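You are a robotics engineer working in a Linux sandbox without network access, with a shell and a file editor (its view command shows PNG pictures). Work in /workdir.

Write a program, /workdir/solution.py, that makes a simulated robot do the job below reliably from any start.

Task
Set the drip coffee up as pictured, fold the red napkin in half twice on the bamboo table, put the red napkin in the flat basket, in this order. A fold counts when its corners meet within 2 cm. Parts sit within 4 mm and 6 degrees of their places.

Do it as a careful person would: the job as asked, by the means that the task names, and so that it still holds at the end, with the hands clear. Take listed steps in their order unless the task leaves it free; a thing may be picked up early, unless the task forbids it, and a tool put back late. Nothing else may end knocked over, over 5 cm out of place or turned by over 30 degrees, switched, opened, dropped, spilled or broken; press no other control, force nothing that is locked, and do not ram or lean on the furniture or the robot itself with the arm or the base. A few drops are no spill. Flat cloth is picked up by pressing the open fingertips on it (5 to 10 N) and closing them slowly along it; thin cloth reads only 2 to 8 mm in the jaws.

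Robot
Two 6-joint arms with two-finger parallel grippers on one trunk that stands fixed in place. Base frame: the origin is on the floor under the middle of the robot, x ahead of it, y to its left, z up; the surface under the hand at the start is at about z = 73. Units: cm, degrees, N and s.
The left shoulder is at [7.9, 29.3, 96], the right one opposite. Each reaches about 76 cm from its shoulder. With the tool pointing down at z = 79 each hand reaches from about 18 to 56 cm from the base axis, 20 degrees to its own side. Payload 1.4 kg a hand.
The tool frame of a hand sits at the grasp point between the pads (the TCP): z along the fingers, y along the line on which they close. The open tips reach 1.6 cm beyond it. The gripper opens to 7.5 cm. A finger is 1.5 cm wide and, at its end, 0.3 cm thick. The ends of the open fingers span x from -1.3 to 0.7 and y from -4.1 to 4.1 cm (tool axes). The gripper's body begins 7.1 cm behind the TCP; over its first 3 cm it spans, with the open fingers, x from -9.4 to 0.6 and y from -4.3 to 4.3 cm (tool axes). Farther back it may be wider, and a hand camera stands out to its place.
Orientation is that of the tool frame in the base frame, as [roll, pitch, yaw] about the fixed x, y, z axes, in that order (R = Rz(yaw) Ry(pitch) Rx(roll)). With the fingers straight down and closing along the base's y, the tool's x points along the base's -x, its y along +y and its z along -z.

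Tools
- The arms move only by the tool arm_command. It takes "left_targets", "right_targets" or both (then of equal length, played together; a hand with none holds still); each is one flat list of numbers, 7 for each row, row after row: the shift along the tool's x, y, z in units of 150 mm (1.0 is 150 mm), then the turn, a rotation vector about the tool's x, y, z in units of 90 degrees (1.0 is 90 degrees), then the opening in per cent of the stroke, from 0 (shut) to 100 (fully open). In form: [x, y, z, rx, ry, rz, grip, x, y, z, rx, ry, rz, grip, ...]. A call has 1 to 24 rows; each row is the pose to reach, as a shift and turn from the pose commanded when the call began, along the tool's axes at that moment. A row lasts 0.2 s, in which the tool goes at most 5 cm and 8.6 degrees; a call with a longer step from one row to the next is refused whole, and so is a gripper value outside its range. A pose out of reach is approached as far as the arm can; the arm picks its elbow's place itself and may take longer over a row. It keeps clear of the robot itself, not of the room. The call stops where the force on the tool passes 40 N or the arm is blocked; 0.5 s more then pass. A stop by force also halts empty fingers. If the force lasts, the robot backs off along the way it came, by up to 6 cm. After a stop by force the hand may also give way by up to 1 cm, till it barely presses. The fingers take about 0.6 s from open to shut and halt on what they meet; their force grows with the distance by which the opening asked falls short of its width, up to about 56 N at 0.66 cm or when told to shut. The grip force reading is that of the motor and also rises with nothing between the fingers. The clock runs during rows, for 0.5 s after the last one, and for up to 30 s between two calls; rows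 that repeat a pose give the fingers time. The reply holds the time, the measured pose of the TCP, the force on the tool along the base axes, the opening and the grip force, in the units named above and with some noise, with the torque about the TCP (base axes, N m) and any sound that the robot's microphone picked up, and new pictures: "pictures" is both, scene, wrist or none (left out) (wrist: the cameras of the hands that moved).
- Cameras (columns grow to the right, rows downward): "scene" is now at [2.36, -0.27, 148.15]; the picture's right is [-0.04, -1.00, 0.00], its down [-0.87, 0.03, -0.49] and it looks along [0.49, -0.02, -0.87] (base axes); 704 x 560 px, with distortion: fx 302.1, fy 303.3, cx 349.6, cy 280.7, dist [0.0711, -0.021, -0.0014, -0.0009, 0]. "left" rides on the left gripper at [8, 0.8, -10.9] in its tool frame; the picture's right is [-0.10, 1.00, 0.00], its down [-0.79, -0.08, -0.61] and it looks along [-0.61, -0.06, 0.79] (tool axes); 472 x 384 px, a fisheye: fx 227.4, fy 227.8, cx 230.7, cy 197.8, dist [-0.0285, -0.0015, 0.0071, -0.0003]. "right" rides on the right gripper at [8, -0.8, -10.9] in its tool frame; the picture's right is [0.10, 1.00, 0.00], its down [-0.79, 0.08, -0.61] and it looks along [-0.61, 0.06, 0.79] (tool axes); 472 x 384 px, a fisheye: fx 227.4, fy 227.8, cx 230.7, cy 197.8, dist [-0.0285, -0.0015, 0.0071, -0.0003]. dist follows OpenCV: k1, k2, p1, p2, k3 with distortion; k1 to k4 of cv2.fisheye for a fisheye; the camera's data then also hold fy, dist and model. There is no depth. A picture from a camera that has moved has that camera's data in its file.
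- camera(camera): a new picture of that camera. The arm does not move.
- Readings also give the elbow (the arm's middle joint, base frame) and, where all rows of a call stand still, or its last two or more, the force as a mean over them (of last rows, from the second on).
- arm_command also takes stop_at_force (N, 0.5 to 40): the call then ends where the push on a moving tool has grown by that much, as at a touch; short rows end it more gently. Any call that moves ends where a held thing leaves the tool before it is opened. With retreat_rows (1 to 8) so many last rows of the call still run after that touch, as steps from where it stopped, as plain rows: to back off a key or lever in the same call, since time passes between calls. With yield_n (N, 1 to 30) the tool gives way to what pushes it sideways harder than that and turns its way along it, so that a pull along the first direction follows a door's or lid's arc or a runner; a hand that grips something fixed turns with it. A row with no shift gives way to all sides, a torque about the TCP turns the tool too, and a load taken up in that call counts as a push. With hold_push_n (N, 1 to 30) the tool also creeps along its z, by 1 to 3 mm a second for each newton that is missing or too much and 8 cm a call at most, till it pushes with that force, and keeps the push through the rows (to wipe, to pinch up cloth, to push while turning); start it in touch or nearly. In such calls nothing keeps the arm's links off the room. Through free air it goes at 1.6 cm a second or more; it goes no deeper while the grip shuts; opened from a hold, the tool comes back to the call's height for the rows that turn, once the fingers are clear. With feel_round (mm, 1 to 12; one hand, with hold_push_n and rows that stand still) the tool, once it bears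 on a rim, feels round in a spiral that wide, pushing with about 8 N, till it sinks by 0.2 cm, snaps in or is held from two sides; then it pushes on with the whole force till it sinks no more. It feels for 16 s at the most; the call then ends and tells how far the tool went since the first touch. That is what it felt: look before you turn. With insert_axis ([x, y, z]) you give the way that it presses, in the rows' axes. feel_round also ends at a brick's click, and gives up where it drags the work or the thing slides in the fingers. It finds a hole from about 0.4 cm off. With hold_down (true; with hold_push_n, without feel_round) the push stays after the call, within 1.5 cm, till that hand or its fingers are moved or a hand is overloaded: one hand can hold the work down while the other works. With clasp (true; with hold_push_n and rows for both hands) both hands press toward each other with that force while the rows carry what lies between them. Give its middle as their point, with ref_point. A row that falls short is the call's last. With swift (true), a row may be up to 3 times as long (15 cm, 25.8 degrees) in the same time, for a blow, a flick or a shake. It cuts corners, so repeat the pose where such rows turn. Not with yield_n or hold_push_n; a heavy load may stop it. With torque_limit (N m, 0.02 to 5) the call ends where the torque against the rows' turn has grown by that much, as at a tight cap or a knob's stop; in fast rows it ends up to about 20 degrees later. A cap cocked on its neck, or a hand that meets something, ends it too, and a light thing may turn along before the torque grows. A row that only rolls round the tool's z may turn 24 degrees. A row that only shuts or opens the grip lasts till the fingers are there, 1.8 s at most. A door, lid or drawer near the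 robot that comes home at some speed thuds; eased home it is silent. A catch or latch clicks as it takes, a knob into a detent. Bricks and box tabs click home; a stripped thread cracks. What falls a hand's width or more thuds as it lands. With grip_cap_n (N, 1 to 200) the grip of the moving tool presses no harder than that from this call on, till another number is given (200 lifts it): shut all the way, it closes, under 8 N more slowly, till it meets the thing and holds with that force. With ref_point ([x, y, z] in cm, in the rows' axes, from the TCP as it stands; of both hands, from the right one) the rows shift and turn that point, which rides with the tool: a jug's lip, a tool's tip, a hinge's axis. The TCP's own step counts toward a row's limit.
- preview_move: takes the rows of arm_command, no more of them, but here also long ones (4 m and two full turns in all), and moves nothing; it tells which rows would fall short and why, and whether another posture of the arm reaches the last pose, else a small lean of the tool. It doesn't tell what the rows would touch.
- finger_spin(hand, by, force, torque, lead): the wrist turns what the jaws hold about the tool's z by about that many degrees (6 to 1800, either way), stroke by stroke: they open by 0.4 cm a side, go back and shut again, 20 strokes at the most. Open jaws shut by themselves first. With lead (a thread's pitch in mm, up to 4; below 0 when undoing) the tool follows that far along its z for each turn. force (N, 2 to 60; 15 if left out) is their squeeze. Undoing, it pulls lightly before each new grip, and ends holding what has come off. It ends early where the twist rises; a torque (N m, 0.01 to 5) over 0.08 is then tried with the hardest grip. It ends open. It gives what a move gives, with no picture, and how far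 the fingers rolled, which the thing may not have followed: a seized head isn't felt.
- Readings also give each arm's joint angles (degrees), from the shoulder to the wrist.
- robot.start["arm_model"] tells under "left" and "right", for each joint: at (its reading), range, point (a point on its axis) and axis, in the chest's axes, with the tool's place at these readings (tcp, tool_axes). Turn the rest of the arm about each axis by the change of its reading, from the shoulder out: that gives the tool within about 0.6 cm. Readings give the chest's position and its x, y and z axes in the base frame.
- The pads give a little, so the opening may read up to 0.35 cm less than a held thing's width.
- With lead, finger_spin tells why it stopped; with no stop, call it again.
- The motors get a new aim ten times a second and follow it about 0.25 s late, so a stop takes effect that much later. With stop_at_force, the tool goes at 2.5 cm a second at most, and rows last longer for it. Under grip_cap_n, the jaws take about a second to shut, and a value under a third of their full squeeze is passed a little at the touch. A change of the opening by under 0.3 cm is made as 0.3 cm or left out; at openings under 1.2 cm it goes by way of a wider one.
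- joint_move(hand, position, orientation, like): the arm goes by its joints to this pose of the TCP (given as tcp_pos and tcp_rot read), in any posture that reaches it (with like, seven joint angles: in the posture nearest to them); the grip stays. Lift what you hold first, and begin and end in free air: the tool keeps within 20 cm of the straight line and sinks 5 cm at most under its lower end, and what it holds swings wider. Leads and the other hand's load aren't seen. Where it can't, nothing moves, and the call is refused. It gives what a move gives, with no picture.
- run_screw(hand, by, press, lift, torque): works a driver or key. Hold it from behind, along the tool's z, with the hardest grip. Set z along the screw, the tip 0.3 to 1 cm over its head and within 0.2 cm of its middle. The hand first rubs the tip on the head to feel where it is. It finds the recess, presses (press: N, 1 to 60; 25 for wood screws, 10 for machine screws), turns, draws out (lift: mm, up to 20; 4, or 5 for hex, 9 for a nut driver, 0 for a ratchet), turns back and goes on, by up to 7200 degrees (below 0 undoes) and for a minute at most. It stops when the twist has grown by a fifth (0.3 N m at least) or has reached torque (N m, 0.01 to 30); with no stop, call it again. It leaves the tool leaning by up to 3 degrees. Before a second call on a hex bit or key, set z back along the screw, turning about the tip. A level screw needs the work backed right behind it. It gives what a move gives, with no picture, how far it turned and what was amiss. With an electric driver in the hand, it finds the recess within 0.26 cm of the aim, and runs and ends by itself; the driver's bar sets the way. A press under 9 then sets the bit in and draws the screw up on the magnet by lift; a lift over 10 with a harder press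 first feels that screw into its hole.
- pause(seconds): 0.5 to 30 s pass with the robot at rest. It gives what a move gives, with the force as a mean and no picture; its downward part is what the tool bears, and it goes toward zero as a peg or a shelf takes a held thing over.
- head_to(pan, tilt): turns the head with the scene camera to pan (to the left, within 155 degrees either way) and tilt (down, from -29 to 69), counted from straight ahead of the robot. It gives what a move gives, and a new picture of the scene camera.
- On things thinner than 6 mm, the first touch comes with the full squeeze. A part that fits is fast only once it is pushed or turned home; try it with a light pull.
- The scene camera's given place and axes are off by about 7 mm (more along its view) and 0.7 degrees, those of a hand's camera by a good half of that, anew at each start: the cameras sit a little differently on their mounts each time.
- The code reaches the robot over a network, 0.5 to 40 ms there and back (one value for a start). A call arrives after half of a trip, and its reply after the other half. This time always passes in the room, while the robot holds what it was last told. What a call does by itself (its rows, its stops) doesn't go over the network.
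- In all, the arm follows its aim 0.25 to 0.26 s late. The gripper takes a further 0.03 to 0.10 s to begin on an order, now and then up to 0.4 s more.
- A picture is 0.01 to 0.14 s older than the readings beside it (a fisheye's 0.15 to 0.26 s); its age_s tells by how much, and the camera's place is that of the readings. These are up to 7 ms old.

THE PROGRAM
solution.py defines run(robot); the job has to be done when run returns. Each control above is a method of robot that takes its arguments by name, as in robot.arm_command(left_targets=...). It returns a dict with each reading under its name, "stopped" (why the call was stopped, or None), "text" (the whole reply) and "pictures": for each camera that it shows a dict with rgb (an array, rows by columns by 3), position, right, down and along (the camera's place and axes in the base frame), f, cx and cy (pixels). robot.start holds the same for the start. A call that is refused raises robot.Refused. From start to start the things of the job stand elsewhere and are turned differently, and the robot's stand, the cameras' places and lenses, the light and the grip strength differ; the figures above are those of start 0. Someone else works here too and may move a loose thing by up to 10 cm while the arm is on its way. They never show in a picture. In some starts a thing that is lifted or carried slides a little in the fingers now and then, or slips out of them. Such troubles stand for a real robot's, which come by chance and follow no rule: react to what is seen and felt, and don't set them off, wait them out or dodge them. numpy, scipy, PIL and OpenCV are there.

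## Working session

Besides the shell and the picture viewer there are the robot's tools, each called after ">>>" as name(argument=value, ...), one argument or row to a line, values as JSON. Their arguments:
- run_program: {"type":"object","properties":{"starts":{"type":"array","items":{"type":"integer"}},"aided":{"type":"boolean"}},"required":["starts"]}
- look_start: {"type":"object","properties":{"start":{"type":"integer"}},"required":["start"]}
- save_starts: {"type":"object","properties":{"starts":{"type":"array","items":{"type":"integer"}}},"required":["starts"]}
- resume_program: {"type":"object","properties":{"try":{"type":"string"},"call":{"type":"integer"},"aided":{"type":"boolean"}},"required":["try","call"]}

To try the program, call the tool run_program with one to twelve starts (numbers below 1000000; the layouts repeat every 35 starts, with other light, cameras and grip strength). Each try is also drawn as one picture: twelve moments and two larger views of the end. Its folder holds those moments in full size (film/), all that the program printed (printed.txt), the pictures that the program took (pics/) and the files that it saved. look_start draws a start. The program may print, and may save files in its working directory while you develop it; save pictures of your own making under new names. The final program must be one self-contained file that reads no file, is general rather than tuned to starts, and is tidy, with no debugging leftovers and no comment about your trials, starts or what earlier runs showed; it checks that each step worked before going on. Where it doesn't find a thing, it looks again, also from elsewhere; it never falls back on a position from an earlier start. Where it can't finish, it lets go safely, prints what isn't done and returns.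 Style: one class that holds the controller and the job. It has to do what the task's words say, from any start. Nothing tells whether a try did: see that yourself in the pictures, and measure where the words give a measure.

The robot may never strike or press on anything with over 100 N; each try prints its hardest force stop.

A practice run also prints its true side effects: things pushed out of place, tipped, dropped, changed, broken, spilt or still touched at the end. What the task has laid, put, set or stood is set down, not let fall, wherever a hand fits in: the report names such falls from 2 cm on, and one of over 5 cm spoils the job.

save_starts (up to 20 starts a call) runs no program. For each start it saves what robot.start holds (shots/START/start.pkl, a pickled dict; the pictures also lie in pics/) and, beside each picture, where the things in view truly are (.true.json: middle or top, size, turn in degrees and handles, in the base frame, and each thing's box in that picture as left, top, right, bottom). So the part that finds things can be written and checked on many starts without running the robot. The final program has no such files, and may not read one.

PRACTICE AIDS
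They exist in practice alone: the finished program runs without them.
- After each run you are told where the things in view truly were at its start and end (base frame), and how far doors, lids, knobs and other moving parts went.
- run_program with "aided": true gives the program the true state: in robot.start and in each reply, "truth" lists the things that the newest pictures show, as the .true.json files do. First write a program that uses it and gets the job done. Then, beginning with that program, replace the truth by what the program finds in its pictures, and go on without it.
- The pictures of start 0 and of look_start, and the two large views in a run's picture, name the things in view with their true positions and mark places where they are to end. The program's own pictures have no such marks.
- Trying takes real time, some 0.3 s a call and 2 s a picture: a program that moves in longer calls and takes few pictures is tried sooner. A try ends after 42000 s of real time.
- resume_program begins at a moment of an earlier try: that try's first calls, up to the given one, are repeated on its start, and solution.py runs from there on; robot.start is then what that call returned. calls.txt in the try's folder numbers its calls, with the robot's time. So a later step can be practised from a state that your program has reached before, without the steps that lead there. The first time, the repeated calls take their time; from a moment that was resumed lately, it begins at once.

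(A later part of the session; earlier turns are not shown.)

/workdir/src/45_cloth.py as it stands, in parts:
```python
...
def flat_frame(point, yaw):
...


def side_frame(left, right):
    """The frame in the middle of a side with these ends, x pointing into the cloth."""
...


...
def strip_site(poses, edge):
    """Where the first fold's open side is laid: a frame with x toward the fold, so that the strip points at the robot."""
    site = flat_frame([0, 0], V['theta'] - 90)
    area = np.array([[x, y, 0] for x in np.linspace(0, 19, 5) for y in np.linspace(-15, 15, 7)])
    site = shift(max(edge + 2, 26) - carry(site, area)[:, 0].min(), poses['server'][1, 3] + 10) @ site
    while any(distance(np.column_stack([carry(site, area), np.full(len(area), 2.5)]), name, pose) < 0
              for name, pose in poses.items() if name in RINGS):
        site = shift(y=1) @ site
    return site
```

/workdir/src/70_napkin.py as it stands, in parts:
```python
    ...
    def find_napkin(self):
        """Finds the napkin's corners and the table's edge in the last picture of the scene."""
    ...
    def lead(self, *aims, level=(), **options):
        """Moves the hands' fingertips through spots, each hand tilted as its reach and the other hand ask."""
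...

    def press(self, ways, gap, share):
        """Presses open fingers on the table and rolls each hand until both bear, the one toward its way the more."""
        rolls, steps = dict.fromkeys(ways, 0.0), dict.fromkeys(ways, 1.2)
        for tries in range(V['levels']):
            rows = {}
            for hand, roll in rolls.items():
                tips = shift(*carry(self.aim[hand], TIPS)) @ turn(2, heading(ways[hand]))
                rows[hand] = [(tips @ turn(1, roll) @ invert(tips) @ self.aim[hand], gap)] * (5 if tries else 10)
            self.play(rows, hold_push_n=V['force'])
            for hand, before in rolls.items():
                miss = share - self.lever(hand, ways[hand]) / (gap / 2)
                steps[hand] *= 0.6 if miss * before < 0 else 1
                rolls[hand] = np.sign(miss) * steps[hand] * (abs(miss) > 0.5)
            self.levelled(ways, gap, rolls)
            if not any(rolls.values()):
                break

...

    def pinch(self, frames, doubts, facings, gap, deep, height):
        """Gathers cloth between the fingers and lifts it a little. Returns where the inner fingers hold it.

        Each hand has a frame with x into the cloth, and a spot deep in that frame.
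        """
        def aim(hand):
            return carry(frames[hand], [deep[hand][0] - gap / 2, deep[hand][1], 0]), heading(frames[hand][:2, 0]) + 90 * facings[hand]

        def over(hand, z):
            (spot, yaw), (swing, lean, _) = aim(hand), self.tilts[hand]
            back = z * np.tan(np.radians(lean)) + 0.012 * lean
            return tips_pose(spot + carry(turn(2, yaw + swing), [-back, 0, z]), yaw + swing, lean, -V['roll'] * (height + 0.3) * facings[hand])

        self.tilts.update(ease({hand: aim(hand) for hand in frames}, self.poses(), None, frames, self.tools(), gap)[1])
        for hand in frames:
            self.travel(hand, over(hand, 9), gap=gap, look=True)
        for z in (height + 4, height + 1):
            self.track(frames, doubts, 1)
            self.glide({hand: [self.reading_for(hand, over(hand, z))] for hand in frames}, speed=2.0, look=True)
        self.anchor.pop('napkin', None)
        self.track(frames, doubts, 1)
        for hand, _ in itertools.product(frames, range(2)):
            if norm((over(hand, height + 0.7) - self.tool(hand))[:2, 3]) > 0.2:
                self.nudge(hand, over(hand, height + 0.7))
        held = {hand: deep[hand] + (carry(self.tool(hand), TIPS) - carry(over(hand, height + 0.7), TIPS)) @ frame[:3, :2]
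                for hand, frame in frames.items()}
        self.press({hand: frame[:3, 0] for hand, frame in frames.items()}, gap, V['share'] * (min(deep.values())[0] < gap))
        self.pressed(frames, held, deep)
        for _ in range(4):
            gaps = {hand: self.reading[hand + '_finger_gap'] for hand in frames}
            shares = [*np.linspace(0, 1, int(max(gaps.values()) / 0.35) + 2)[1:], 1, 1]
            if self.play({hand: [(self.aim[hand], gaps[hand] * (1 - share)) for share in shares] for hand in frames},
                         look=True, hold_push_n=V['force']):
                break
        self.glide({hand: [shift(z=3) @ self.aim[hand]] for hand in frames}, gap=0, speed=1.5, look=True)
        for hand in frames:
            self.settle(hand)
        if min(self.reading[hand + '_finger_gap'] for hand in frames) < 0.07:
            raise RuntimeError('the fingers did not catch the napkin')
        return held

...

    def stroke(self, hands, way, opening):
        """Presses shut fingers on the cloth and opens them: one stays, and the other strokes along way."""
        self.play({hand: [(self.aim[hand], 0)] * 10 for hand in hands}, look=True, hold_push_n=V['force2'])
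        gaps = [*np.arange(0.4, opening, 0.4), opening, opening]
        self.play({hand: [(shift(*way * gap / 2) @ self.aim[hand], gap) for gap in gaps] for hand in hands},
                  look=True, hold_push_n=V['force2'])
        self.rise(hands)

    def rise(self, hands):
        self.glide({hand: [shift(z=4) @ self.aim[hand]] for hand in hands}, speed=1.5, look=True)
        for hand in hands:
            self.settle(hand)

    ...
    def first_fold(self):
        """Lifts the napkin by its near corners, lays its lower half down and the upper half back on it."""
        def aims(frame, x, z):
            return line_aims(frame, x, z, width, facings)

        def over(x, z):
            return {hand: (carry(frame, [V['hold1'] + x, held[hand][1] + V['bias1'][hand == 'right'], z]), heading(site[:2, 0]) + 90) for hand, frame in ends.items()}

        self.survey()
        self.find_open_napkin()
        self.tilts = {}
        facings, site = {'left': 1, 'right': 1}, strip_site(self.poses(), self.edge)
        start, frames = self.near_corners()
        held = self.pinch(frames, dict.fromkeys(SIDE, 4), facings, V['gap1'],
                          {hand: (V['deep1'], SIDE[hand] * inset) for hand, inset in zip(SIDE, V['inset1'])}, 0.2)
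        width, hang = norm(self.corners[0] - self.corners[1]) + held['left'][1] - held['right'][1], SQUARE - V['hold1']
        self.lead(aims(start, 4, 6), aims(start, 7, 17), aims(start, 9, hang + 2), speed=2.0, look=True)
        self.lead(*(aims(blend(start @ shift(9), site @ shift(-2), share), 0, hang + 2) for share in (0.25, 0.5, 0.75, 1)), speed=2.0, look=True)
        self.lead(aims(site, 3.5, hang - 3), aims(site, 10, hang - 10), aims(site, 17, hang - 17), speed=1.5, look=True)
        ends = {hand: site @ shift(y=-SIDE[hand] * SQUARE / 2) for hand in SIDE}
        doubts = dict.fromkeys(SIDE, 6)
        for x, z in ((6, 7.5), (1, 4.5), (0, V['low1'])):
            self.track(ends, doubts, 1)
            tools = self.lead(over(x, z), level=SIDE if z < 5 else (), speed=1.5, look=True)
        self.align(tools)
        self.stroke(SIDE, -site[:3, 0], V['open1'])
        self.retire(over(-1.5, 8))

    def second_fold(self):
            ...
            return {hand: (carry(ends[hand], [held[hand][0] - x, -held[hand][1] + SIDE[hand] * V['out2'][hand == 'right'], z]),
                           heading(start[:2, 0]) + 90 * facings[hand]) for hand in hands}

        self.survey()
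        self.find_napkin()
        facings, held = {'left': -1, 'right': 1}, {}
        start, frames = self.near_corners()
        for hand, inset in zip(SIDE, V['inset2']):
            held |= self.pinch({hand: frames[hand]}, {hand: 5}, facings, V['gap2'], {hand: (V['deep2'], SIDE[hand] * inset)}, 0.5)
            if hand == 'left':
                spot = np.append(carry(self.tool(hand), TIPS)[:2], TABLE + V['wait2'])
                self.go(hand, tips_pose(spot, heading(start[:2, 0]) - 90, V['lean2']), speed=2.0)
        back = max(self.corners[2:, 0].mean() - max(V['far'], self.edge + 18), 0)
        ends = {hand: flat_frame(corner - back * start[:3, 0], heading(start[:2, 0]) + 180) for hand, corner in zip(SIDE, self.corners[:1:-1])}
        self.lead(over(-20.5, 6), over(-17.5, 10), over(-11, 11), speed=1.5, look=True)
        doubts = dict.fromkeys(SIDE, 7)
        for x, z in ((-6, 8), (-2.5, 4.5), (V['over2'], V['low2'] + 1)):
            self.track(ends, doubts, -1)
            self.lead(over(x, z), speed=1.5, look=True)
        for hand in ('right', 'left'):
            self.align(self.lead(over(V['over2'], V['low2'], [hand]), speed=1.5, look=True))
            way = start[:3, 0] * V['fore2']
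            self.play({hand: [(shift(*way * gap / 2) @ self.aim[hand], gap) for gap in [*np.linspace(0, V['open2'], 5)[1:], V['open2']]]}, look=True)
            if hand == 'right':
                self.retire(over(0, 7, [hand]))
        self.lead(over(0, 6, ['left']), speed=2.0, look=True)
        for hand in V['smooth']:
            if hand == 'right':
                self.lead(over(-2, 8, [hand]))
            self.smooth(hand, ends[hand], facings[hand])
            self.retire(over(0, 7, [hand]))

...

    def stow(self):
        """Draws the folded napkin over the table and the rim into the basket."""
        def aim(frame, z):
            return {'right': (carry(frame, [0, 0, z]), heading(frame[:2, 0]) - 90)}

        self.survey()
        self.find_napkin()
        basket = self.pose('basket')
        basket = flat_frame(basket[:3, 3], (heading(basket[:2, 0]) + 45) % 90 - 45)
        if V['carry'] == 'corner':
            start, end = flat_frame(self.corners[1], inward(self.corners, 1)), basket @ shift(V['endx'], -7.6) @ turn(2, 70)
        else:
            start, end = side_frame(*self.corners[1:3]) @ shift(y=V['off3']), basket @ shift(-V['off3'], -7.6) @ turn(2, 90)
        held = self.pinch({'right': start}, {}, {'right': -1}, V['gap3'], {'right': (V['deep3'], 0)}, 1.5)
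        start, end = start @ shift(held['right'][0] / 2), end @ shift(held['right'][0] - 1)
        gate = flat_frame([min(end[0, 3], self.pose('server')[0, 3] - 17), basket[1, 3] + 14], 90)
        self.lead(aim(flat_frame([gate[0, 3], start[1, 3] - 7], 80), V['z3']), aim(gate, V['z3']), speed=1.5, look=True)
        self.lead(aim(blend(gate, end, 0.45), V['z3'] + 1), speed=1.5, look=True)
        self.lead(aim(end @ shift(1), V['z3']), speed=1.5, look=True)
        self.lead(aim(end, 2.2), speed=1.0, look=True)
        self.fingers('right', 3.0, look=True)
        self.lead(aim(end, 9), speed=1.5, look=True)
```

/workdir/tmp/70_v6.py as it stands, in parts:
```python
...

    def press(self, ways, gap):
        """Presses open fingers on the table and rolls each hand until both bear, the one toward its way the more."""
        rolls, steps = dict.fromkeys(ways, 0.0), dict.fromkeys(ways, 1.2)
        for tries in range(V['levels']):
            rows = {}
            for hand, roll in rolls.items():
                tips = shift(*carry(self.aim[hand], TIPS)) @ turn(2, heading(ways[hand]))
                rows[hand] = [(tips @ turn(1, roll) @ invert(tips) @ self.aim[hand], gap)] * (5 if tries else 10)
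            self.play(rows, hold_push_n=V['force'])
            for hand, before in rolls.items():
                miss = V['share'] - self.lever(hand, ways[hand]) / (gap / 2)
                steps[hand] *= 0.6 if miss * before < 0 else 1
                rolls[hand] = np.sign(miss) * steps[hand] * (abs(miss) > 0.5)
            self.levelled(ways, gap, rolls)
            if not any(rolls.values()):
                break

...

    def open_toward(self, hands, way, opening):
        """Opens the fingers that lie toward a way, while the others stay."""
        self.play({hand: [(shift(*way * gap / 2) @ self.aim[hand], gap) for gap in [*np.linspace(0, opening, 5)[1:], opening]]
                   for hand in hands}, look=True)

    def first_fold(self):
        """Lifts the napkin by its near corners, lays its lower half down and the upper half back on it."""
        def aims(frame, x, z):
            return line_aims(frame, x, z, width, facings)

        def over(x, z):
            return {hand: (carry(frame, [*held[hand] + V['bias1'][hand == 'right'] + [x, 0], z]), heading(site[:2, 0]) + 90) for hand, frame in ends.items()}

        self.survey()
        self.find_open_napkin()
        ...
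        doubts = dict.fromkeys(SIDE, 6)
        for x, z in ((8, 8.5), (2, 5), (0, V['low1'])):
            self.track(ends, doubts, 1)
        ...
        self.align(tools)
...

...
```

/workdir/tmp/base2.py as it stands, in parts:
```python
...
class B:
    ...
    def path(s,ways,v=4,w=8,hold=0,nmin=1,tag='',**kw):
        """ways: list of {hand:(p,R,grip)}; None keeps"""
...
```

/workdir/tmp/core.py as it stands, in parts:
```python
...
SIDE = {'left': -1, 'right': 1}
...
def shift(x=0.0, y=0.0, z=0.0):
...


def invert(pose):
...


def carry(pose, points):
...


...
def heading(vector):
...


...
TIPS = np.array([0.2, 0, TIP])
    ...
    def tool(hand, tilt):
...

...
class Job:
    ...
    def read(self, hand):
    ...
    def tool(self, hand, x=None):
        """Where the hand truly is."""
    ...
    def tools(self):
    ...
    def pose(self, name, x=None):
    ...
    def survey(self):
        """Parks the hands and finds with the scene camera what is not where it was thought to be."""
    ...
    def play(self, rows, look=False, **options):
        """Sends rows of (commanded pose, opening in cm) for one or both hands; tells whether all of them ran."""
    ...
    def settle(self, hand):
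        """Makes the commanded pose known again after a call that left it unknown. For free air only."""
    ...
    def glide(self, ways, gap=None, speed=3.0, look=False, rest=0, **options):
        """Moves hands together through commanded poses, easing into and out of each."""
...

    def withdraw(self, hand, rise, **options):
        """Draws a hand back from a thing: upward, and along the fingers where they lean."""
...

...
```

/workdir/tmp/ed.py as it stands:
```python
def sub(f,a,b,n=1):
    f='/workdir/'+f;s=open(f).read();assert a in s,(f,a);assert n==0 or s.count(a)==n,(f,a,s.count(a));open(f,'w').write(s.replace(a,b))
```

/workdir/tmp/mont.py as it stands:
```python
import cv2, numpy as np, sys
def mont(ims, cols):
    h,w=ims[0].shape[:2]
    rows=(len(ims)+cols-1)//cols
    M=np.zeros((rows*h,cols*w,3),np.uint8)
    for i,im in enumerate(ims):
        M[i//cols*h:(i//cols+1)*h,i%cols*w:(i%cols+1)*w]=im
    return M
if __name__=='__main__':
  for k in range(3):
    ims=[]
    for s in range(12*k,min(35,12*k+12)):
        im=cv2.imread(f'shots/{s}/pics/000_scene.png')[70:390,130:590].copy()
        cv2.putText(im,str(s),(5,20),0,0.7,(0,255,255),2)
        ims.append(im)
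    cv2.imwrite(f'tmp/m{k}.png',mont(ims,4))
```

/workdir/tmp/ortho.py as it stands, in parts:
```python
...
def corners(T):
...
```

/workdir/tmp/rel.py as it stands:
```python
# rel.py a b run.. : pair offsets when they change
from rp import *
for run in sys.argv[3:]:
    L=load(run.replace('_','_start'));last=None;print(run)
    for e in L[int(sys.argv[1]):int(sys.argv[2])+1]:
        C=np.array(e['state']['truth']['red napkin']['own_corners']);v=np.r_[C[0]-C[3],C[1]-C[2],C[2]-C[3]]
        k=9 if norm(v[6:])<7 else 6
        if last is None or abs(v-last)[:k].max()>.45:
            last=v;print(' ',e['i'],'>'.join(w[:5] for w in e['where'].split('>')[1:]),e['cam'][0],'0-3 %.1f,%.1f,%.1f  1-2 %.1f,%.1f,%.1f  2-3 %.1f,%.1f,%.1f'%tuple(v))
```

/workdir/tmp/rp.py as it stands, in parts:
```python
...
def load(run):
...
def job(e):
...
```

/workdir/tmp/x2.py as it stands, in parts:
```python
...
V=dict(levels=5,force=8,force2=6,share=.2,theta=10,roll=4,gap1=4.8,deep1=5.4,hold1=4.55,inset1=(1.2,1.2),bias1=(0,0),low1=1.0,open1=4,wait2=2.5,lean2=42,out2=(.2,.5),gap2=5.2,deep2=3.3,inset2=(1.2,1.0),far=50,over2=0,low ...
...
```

```bash
cd /workdir/tmp && cat > tail.py <<'E'
# tail.py RUN a b: held corners in the tool frame (outward, below tips) per picture
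from rp import *
for d in sorted(glob.glob('/workdir/runs/'+sys.argv[1]+'*')):
    L=load(d.split('/')[-1])
    for hand,k in (('left',0),('right',1)):
        out=[];base=None
        for e in L[int(sys.argv[2]):int(sys.argv[3])+1]:
            if e['cam']!=hand: continue
            j=job(e);v=carry(invert(j.tool(hand)),np.array(e['state']['truth']['red napkin']['own_corners'][k]))-TIPS
            out.append('%d:%.1f,%.1f,%.1f'%(e['i'],v[0],v[1],v[2]))
        print(d[-3:],hand[0],*out)
E
python tail.py 031 8 25
```

```text
496 l 8:-1.3,4.6,0.4 10:-1.3,2.7,0.3 12:-1.3,1.4,1.8 14:-0.9,2.3,0.9 16:0.1,1.0,1.2 18:0.6,2.3,1.4 20:-0.0,1.4,0.8 22:-0.5,1.5,-0.2 24:-0.2,1.6,-0.0
496 r 9:1.4,4.0,-0.3 11:1.5,2.1,-0.3 13:1.6,1.5,0.9 15:1.3,1.4,1.0 17:1.9,0.7,1.2 19:2.0,0.5,1.0 21:2.0,0.5,1.0 23:2.0,0.7,0.9 25:1.6,1.2,0.8
499 l 8:-2.3,3.2,0.3 10:-2.4,1.1,0.3 12:-2.4,0.8,1.4 14:-2.3,1.2,1.0 16:-2.5,2.3,1.1 18:-2.1,2.1,1.6 20:-2.0,2.5,0.9 22:-1.9,2.1,0.4 24:-2.0,2.3,0.7
499 r 9:0.4,3.1,-0.4 11:0.5,2.1,-0.4 13:0.4,2.2,0.4 15:0.2,0.9,2.9 17:0.8,0.4,3.0 19:0.2,0.7,3.1 21:0.6,1.2,2.7 23:0.6,0.9,2.8 25:-0.0,0.4,1.3
502 l 8:-1.8,4.3,0.3 10:-1.8,2.0,0.2 12:-1.8,1.3,1.5 14:-1.7,1.9,0.8 16:-1.3,2.1,0.4 18:-1.2,2.2,0.8 20:-1.2,2.0,0.3 22:-1.1,1.9,0.2 24:-1.1,2.0,0.4
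502 r 9:1.0,3.6,-0.4 11:0.7,1.7,-0.3 13:0.7,1.7,0.3 15:0.5,1.4,1.1 17:1.5,1.1,1.2 19:1.2,1.0,0.9 21:1.4,0.6,1.3 23:1.3,0.6,1.3 25:1.3,1.2,0.9
506 l 8:-1.1,3.8,-0.3 10:-1.0,1.4,-0.3 12:-1.0,1.1,0.8 14:-0.7,-0.3,1.3 16:-1.1,-1.4,1.1 18:-1.3,-1.8,0.9 20:-1.5,-1.1,1.1 22:-1.8,-1.0,1.0 24:-1.8,-1.0,1.1
506 r 9:1.9,3.7,-0.2 11:1.8,1.8,-0.3 13:1.8,1.9,-0.0 15:1.8,0.8,0.9 17:1.3,-0.0,1.1 19:2.0,-0.2,1.1 21:1.7,-0.0,1.1 23:1.7,0.1,1.1 25:1.6,-0.2,0.9
513 l 8:-1.8,3.4,-0.2 10:-1.9,0.7,-0.2 12:-1.4,0.4,1.3 14:-1.0,0.3,1.7 16:-1.2,-0.3,0.7 18:-1.9,0.6,1.1 20:-1.9,0.2,1.7 22:-2.0,-0.3,1.8 24:-2.1,-0.7,1.7
513 r 9:1.0,3.4,-0.3 11:0.9,1.3,-0.3 13:1.1,1.2,0.6 15:0.8,0.8,1.2 17:1.2,0.3,1.4 19:0.8,-0.1,1.3 21:1.0,-0.2,1.4 23:0.9,0.0,1.5 25:0.7,-0.9,1.1
523 l 8:-1.1,2.0,0.6 10:-1.3,-0.2,0.6 12:-1.1,-0.6,1.7 14:-0.9,-0.9,2.0 16:-1.8,1.0,2.4 18:-1.7,1.0,2.4 20:-1.8,0.3,1.7 22:-2.0,0.3,1.6 24:-1.7,0.3,0.9
523 r 9:1.3,2.8,-0.4 11:1.4,0.9,-0.4 13:1.3,0.9,0.3 15:1.0,0.8,1.0 17:0.9,0.4,1.4 19:0.8,0.2,1.3 21:0.9,-0.1,1.4 23:0.7,0.1,1.4 25:0.5,0.6,1.1
531 l 8:-0.5,4.1,0.5 10:-0.6,2.2,0.4 12:-0.7,1.5,1.8 14:-0.2,2.1,0.7 16:0.2,0.1,0.9 18:1.6,0.9,1.0 20:0.0,1.2,0.8 22:-0.2,1.1,0.1 24:-0.2,1.2,0.9
531 r 9:2.3,3.7,-0.5 11:2.2,1.8,-0.5 13:2.3,1.1,0.9 15:2.0,0.8,0.9 17:1.6,-0.6,1.2 19:2.0,-0.1,1.2 21:1.9,-0.0,1.3 23:1.6,-0.3,1.3 25:1.7,-0.1,1.1
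537 l 8:-1.7,4.2,0.3 10:-1.7,1.9,0.2 12:-1.7,1.3,1.6 14:-1.6,1.7,0.9 16:-1.2,1.6,0.9 18:-1.0,1.9,0.9 20:-1.1,1.6,0.5 22:-1.2,1.6,0.5 24:-1.2,1.6,0.6
537 r 9:1.0,3.8,-0.4 11:1.2,1.8,-0.3 13:1.0,1.9,0.4 15:0.7,1.7,1.0 17:1.3,0.8,1.3 19:1.4,0.7,1.0 21:1.5,0.6,1.2 23:1.4,0.7,1.2 25:1.3,1.3,0.7
```

```bash
cd /workdir/tmp && python sm.py 022 | cut -c1-120; ls /workdir/runs/022*/ | head -12; ls /workdir/tmp/*.py | tr '\n' ' '; grep -n "def fold_once\|def pinch" /workdir/runs/022*/solution.py | head -3
```

```text
216 sec#28 0:-2.3,1.0,0.9 1:0.1,0.1,0.7 | sto#55 0:3.5,9.3,0.0 1:4.3,8.0,1.8 2:3.5,6.8,0.8 MAX 9.9 xy 9.9 
219 sec#28 0:-1.3,-1.2,2.0 1:2.0,-0.5,0.1 | sto#55 0:1.4,4.7,0.0 1:2.5,3.4,0.3 2:1.0,3.7,0.7 MAX 4.9 xy 4.9 
222 sec#28 0:-0.4,-1.2,1.2 1:2.2,-0.1,0.1 | sto#55 0:-0.2,0.0,0.0 1:1.3,-1.3,0.6 2:-0.4,-1.2,1.4 MAX 2.1 xy 2.0 
227 sec#28 0:-0.6,-1.0,1.3 1:1.9,0.1,0.1 | sto#55 0:-2.6,2.2,0.0 1:1.1,0.5,0.7 2:0.8,-0.2,1.4 MAX 4.4 xy 4.2 
233 sec#28 0:-1.3,-0.2,1.8 1:1.6,-1.2,0.1 | sto#55 0:4.7,3.6,0.0 1:3.6,3.7,1.1 2:3.6,4.4,1.1 MAX 5.9 xy 5.9 
243 sec#28 0:-0.5,-1.5,1.4 1:2.0,-0.3,0.6 | sto#55 0:0.8,0.5,0.0 1:4.1,2.5,1.7 2:3.5,1.3,1.0 MAX 5.1 xy 4.8 
/workdir/runs/022_start216/:
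calls.txt
film
film.png
log.pkl
out.txt
pics
printed.txt
solution.py

/workdir/runs/022_start219/:
calls.txt
/workdir/tmp/70_v6.py /workdir/tmp/base.py /workdir/tmp/base2.py /workdir/tmp/cam.py /workdir/tmp/col.py /workdir/tmp/core.py /workdir/tmp/cs.py /workdir/tmp/dbg.py /workdir/tmp/e1.py /workdir/tmp/ed.py /workdir/tmp/edge1.py /workdir/tmp/err0.py /workdir/tmp/err1.py /workdir/tmp/expo.py /workdir/tmp/fing0.py /workdir/tmp/fing1.py /workdir/tmp/fit0.py /workdir/tmp/fric.py /workdir/tmp/fs.py /workdir/tmp/geo1.py /workdir/tmp/kin.py /workdir/tmp/kin0.py /workdir/tmp/lay.py /workdir/tmp/lg.py /workdir/tmp/mock.py /workdir/tmp/mom.py /workdir/tmp/mont.py /workdir/tmp/nap0.py /workdir/tmp/nl.py /workdir/tmp/ortho.py /workdir/tmp/outl.py /workdir/tmp/outl2.py /workdir/tmp/ov.py /workdir/tmp/ov2.py /workdir/tmp/ov3.py /workdir/tmp/pf.py /workdir/tmp/plan1.py /workdir/tmp/plan2.py /workdir/tmp/plan3.py /workdir/tmp/pm.py /workdir/tmp/probe.py /workdir/tmp/prof.py /workdir/tmp/prof2.py /workdir/tmp/pv.py /workdir/tmp/pv2.py /workdir/tmp/pv3.py /workdir/tmp/pv4.py /workdir/tmp/pv5.py /workdir/tmp/q.py /workdir/tmp/reach1.py /workdir/tmp/rect.py /workdir/tmp/rel.py /workdir/tmp/rp.py /workdir/tmp/scenes.py /workdir/tmp/sf2.py /workdir/tmp/sf3.py /workdir/tmp/sh2.py /workdir/tmp/shapefit.py /workdir/tmp/show.py /workdir/tmp/sm.py /workdir/tmp/st.py /workdir/tmp/sv.py /workdir/tmp/t1.py /workdir/tmp/t2.py /workdir/tmp/tail.py /workdir/tmp/tilt.py /workdir/tmp/tr.py /workdir/tmp/vars.py /workdir/tmp/x1.py /workdir/tmp/x2.py /workdir/tmp/x3.py /workdir/runs/022_start216/solution.py:1282:    def pinch(self, hand, i, facing, gap, deep, hover, holding=None):
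/workdir/runs/022_start219/solution.py:1282:    def pinch(self, hand, i, facing, gap, deep, hover, holding=None):
/workdir/runs/022_start222/solution.py:1282:    def pinch(self, hand, i, facing, gap, deep, hover, holding=None):
```

```bash
cd /workdir
python - <<'E'
import sys;sys.path.insert(0,'tmp')
from ed import sub
f='src/70_napkin.py'
sub(f,"def press(self, ways, gap, share):","def press(self, ways, gap):")
sub(f,"miss = share - self.lever","miss = V['share'] - self.lever")
sub(f,", gap, V['share'] * (min(deep.values())[0] < gap))",", gap)")
sub(f,"gap, deep, height):","gap, deep, layers, upright=10):")
sub(f,"-V['roll'] * (height + 0.3) * facings[hand])\n","-(1 + 0.8 * layers) * facings[hand])\n\n        height = 0.5 * layers - 0.3")
sub(f,"self.tools(), gap)[1])","self.tools(), gap, upright)[1])")
sub(f,"{hand: [(self.aim[hand], gaps[hand] * (1 - share)) for share in shares] for hand in frames},",
      "{hand: [(shift(*frames[hand][:3, 0] * gaps[hand] * share * V['follow']) @ self.aim[hand], gaps[hand] * (1 - share))\n                                 for share in shares] for hand in frames},")
sub(f,'''        self.glide({hand: [shift(z=3) @ self.aim[hand]] for hand in frames}, gap=0, speed=1.5, look=True)
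        for hand in frames:
            self.settle(hand)
''','''        self.rise(frames, 3)
''')
sub(f,'''    def rise(self, hands):
        self.glide({hand: [shift(z=4) @ self.aim[hand]] for hand in hands}, speed=1.5, look=True)''','''    def rise(self, hands, height, gap=0):
        self.glide({hand: [shift(z=height) @ self.aim[hand]] for hand in hands}, gap=gap, speed=1.5, look=True)''')
sub(f,"        self.rise(hands)\n","        self.rise(hands, 4, opening)\n")
sub(f,"zip(SIDE, V['inset1'])}, 0.2)","zip(SIDE, V['inset1'])}, 1)")
sub(f,"SIDE[hand] * inset)}, 0.5)","SIDE[hand] * inset)}, 2, V['up2'])")
sub(f,"""        self.stroke(SIDE, -site[:3, 0], V['open1'])
        self.withdraw""".replace('withdraw','retire'),"""        self.open_toward(SIDE, -site[:3, 0] * V['fore1'] + [0, 0, V['lift1']], V['open1'])
        if V['comb1']:
            self.lead(over(-1, 5), level=SIDE)
            self.glide({hand: [self.aim[hand]] for hand in SIDE}, gap=0, rest=2)
            self.lead(over(V['comb1'], 1.6), level=SIDE, speed=1.5, look=True)
            self.stroke(SIDE, -site[:3, 0], V['comb1'] + 3.3)
        self.retire""")
sub(f,"((6, 7.5), (1, 4.5), (0, V['low1']))","((8, 8.5), (2, 5), (0, V['low1']))")
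sub(f,"""            way = start[:3, 0] * V['fore2']
            self.play({hand: [(shift(*way * gap / 2) @ self.aim[hand], gap) for gap in [*np.linspace(0, V['open2'], 5)[1:], V['open2']]]}, look=True)
""","""            self.open_toward([hand], start[:3, 0] * V['fore2'], V['open2'])
""")
sub(f,"    def stroke(",'''    def open_toward(self, hands, way, opening):
        """Opens the fingers that lie toward a way, while the others stay."""
        self.play({hand: [(shift(*way * gap / 2) @ self.aim[hand], gap) for gap in [*np.linspace(0, opening, 5)[1:], opening]]
                   for hand in hands}, look=True)

    def stroke(''')
s=open(f).read()
a=s.index("    def stow(")
s=s[:a]+'''    def stow(self):
        """Draws the folded napkin by its first fold over the table and the rim into the basket."""
        def aim(frame, z):
            return {'right': (carry(frame, [0, 0, z]), heading(frame[:2, 0]) - 90)}

        self.survey()
        self.find_napkin()
        basket = self.pose('basket')
        basket = flat_frame(basket[:3, 3], (heading(basket[:2, 0]) + 45) % 90 + 45)
        start = side_frame(*self.corners[1:3]) @ shift(y=V['off3'])
        held = self.pinch({'right': start}, {}, {'right': -1}, V['gap3'], {'right': (V['deep3'], 0)}, 4)['right'][0]
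        start, end = start @ shift(held), basket @ shift(held - 8.6, V['off3'])
        server = self.pose('server')[:3, 3]
        gate = flat_frame([min(end[0, 3], server[0] - 17), server[1] - 6], 90)
        self.lead(aim(flat_frame([gate[0, 3], start[1, 3] - 8], 85), V['z3']), aim(gate, V['z3']), speed=V['speed3'], look=True)
        self.lead(aim(shift(0.25 * (end - gate)[0, 3]) @ end @ shift(V['z3'] * 0.7), V['z3'] + 1), speed=V['speed3'], look=True)
        self.lead(aim(end @ shift(1), 5), speed=1.5, look=True)
        self.lead(aim(end, 1.8), level=['right'], speed=1.0, look=True)
        self.open_toward(['right'], -end[:3, 0] * 0.6, 3.0)
        self.lead(aim(end, 9), speed=1.5, look=True)
'''
open(f,'w').write(s)
sub('src/45_cloth.py',"max(edge + 2, 26)","max(edge + V['margin'], 26)")
f='tmp/x2.py'
s=open(f).read();a=s.index('V=dict');b=s.index('\n',a)
s=s[:a]+"V=dict(levels=5,force=8,force2=6,share=.2,follow=.4,theta=12,margin=3,gap1=5,deep1=3.5,hold1=2.6,inset1=(1.4,1.2),bias1=(0,-.3),low1=2.0,open1=3,fore1=.6,lift1=0,comb1=0,up2=13,wait2=1.3,lean2=38,out2=(-.3,.3),gap2=5,deep2=3.3,inset2=(1.2,1.0),far=50,over2=0,low2=1.4,open2=3,fore2=.3,smooth=('left','right'),behind=5.8,past=.6,inset4=.3,lean4=4,roll4=2.5,off3=0,z3=6,speed3=1.5,deep3=4.6,gap3=6.2,coffee=1,stop=3)"+s[b:]
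open(f,'w').write(s)
E
./build.sh dbg vars x2; cd tmp; time python mock.py 0 1 3 6 9 12 13 15 19 21 26 34 2>&1 | tail -22 | cut -c1-300 | sed 's/at \[[^]]*\]//g; s/\[(\[ *0\., *[0-9]*\., *0\.\])\]//g'
```

```text
0 t166 n81  | fir   | sec rlee -6.1 smooth>stroke rclr -1.1 smooth>stroke  | sto    [([0., 7., 0.]), ([0., 7., 0.])]   
1 t162 n81  | fir   | sec   | sto    [([0., 7., 0.]), ([-3., 13.,  0.])]   
3 t162 n81  | fir   | sec rlee 1.9 smooth>stroke>rise  | sto    [([0., 7., 0.]), ([0., 7., 0.])]   
6 t162 n81  | fir rlee 1.8 open_toward  | sec   | sto    [([0., 7., 0.]), ([0., 7., 0.])]   
9 t164 n81  | fir   | sec   | sto    [([0., 7., 0.]), ([0., 7., 0.])]   
12 t162 n81  | fir   | sec   | sto    [([0., 7., 0.]), ([0., 7., 0.])]   
13 t164 n81  | fir   | sec rlee -6.1 smooth>stroke  | sto    [([0., 7., 0.]), ([ 0., 10.,  0.])]   
15 t165 n81  | fir   | sec rlee -6.1 smooth>stroke  | sto    [([0., 7., 0.]), ([0., 7., 0.])]   
19 t162 n80  | fir   | sec rlee -1.9 smooth>stroke>rise  | sto    [([0., 7., 0.]), ([-9., 13.,  0.])]   
21 t163 n81  | fir   | sec   | sto    [([0., 7., 0.]), ([0., 7., 0.])]   
26 t163 n81  | fir   | sec rclr -0.5 smooth>stroke>rise  | sto    [([-6.,  7.,  0.]), ([-9.,  7.,  0.])]   
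34 t163 n81  | fir   | sec rlee -6.1 smooth>stroke>rise  | sto    [([0., 7., 0.]), ([0., 7., 0.])]   
real	0m32.913s
user	0m32.939s
sys	0m0.051s
```

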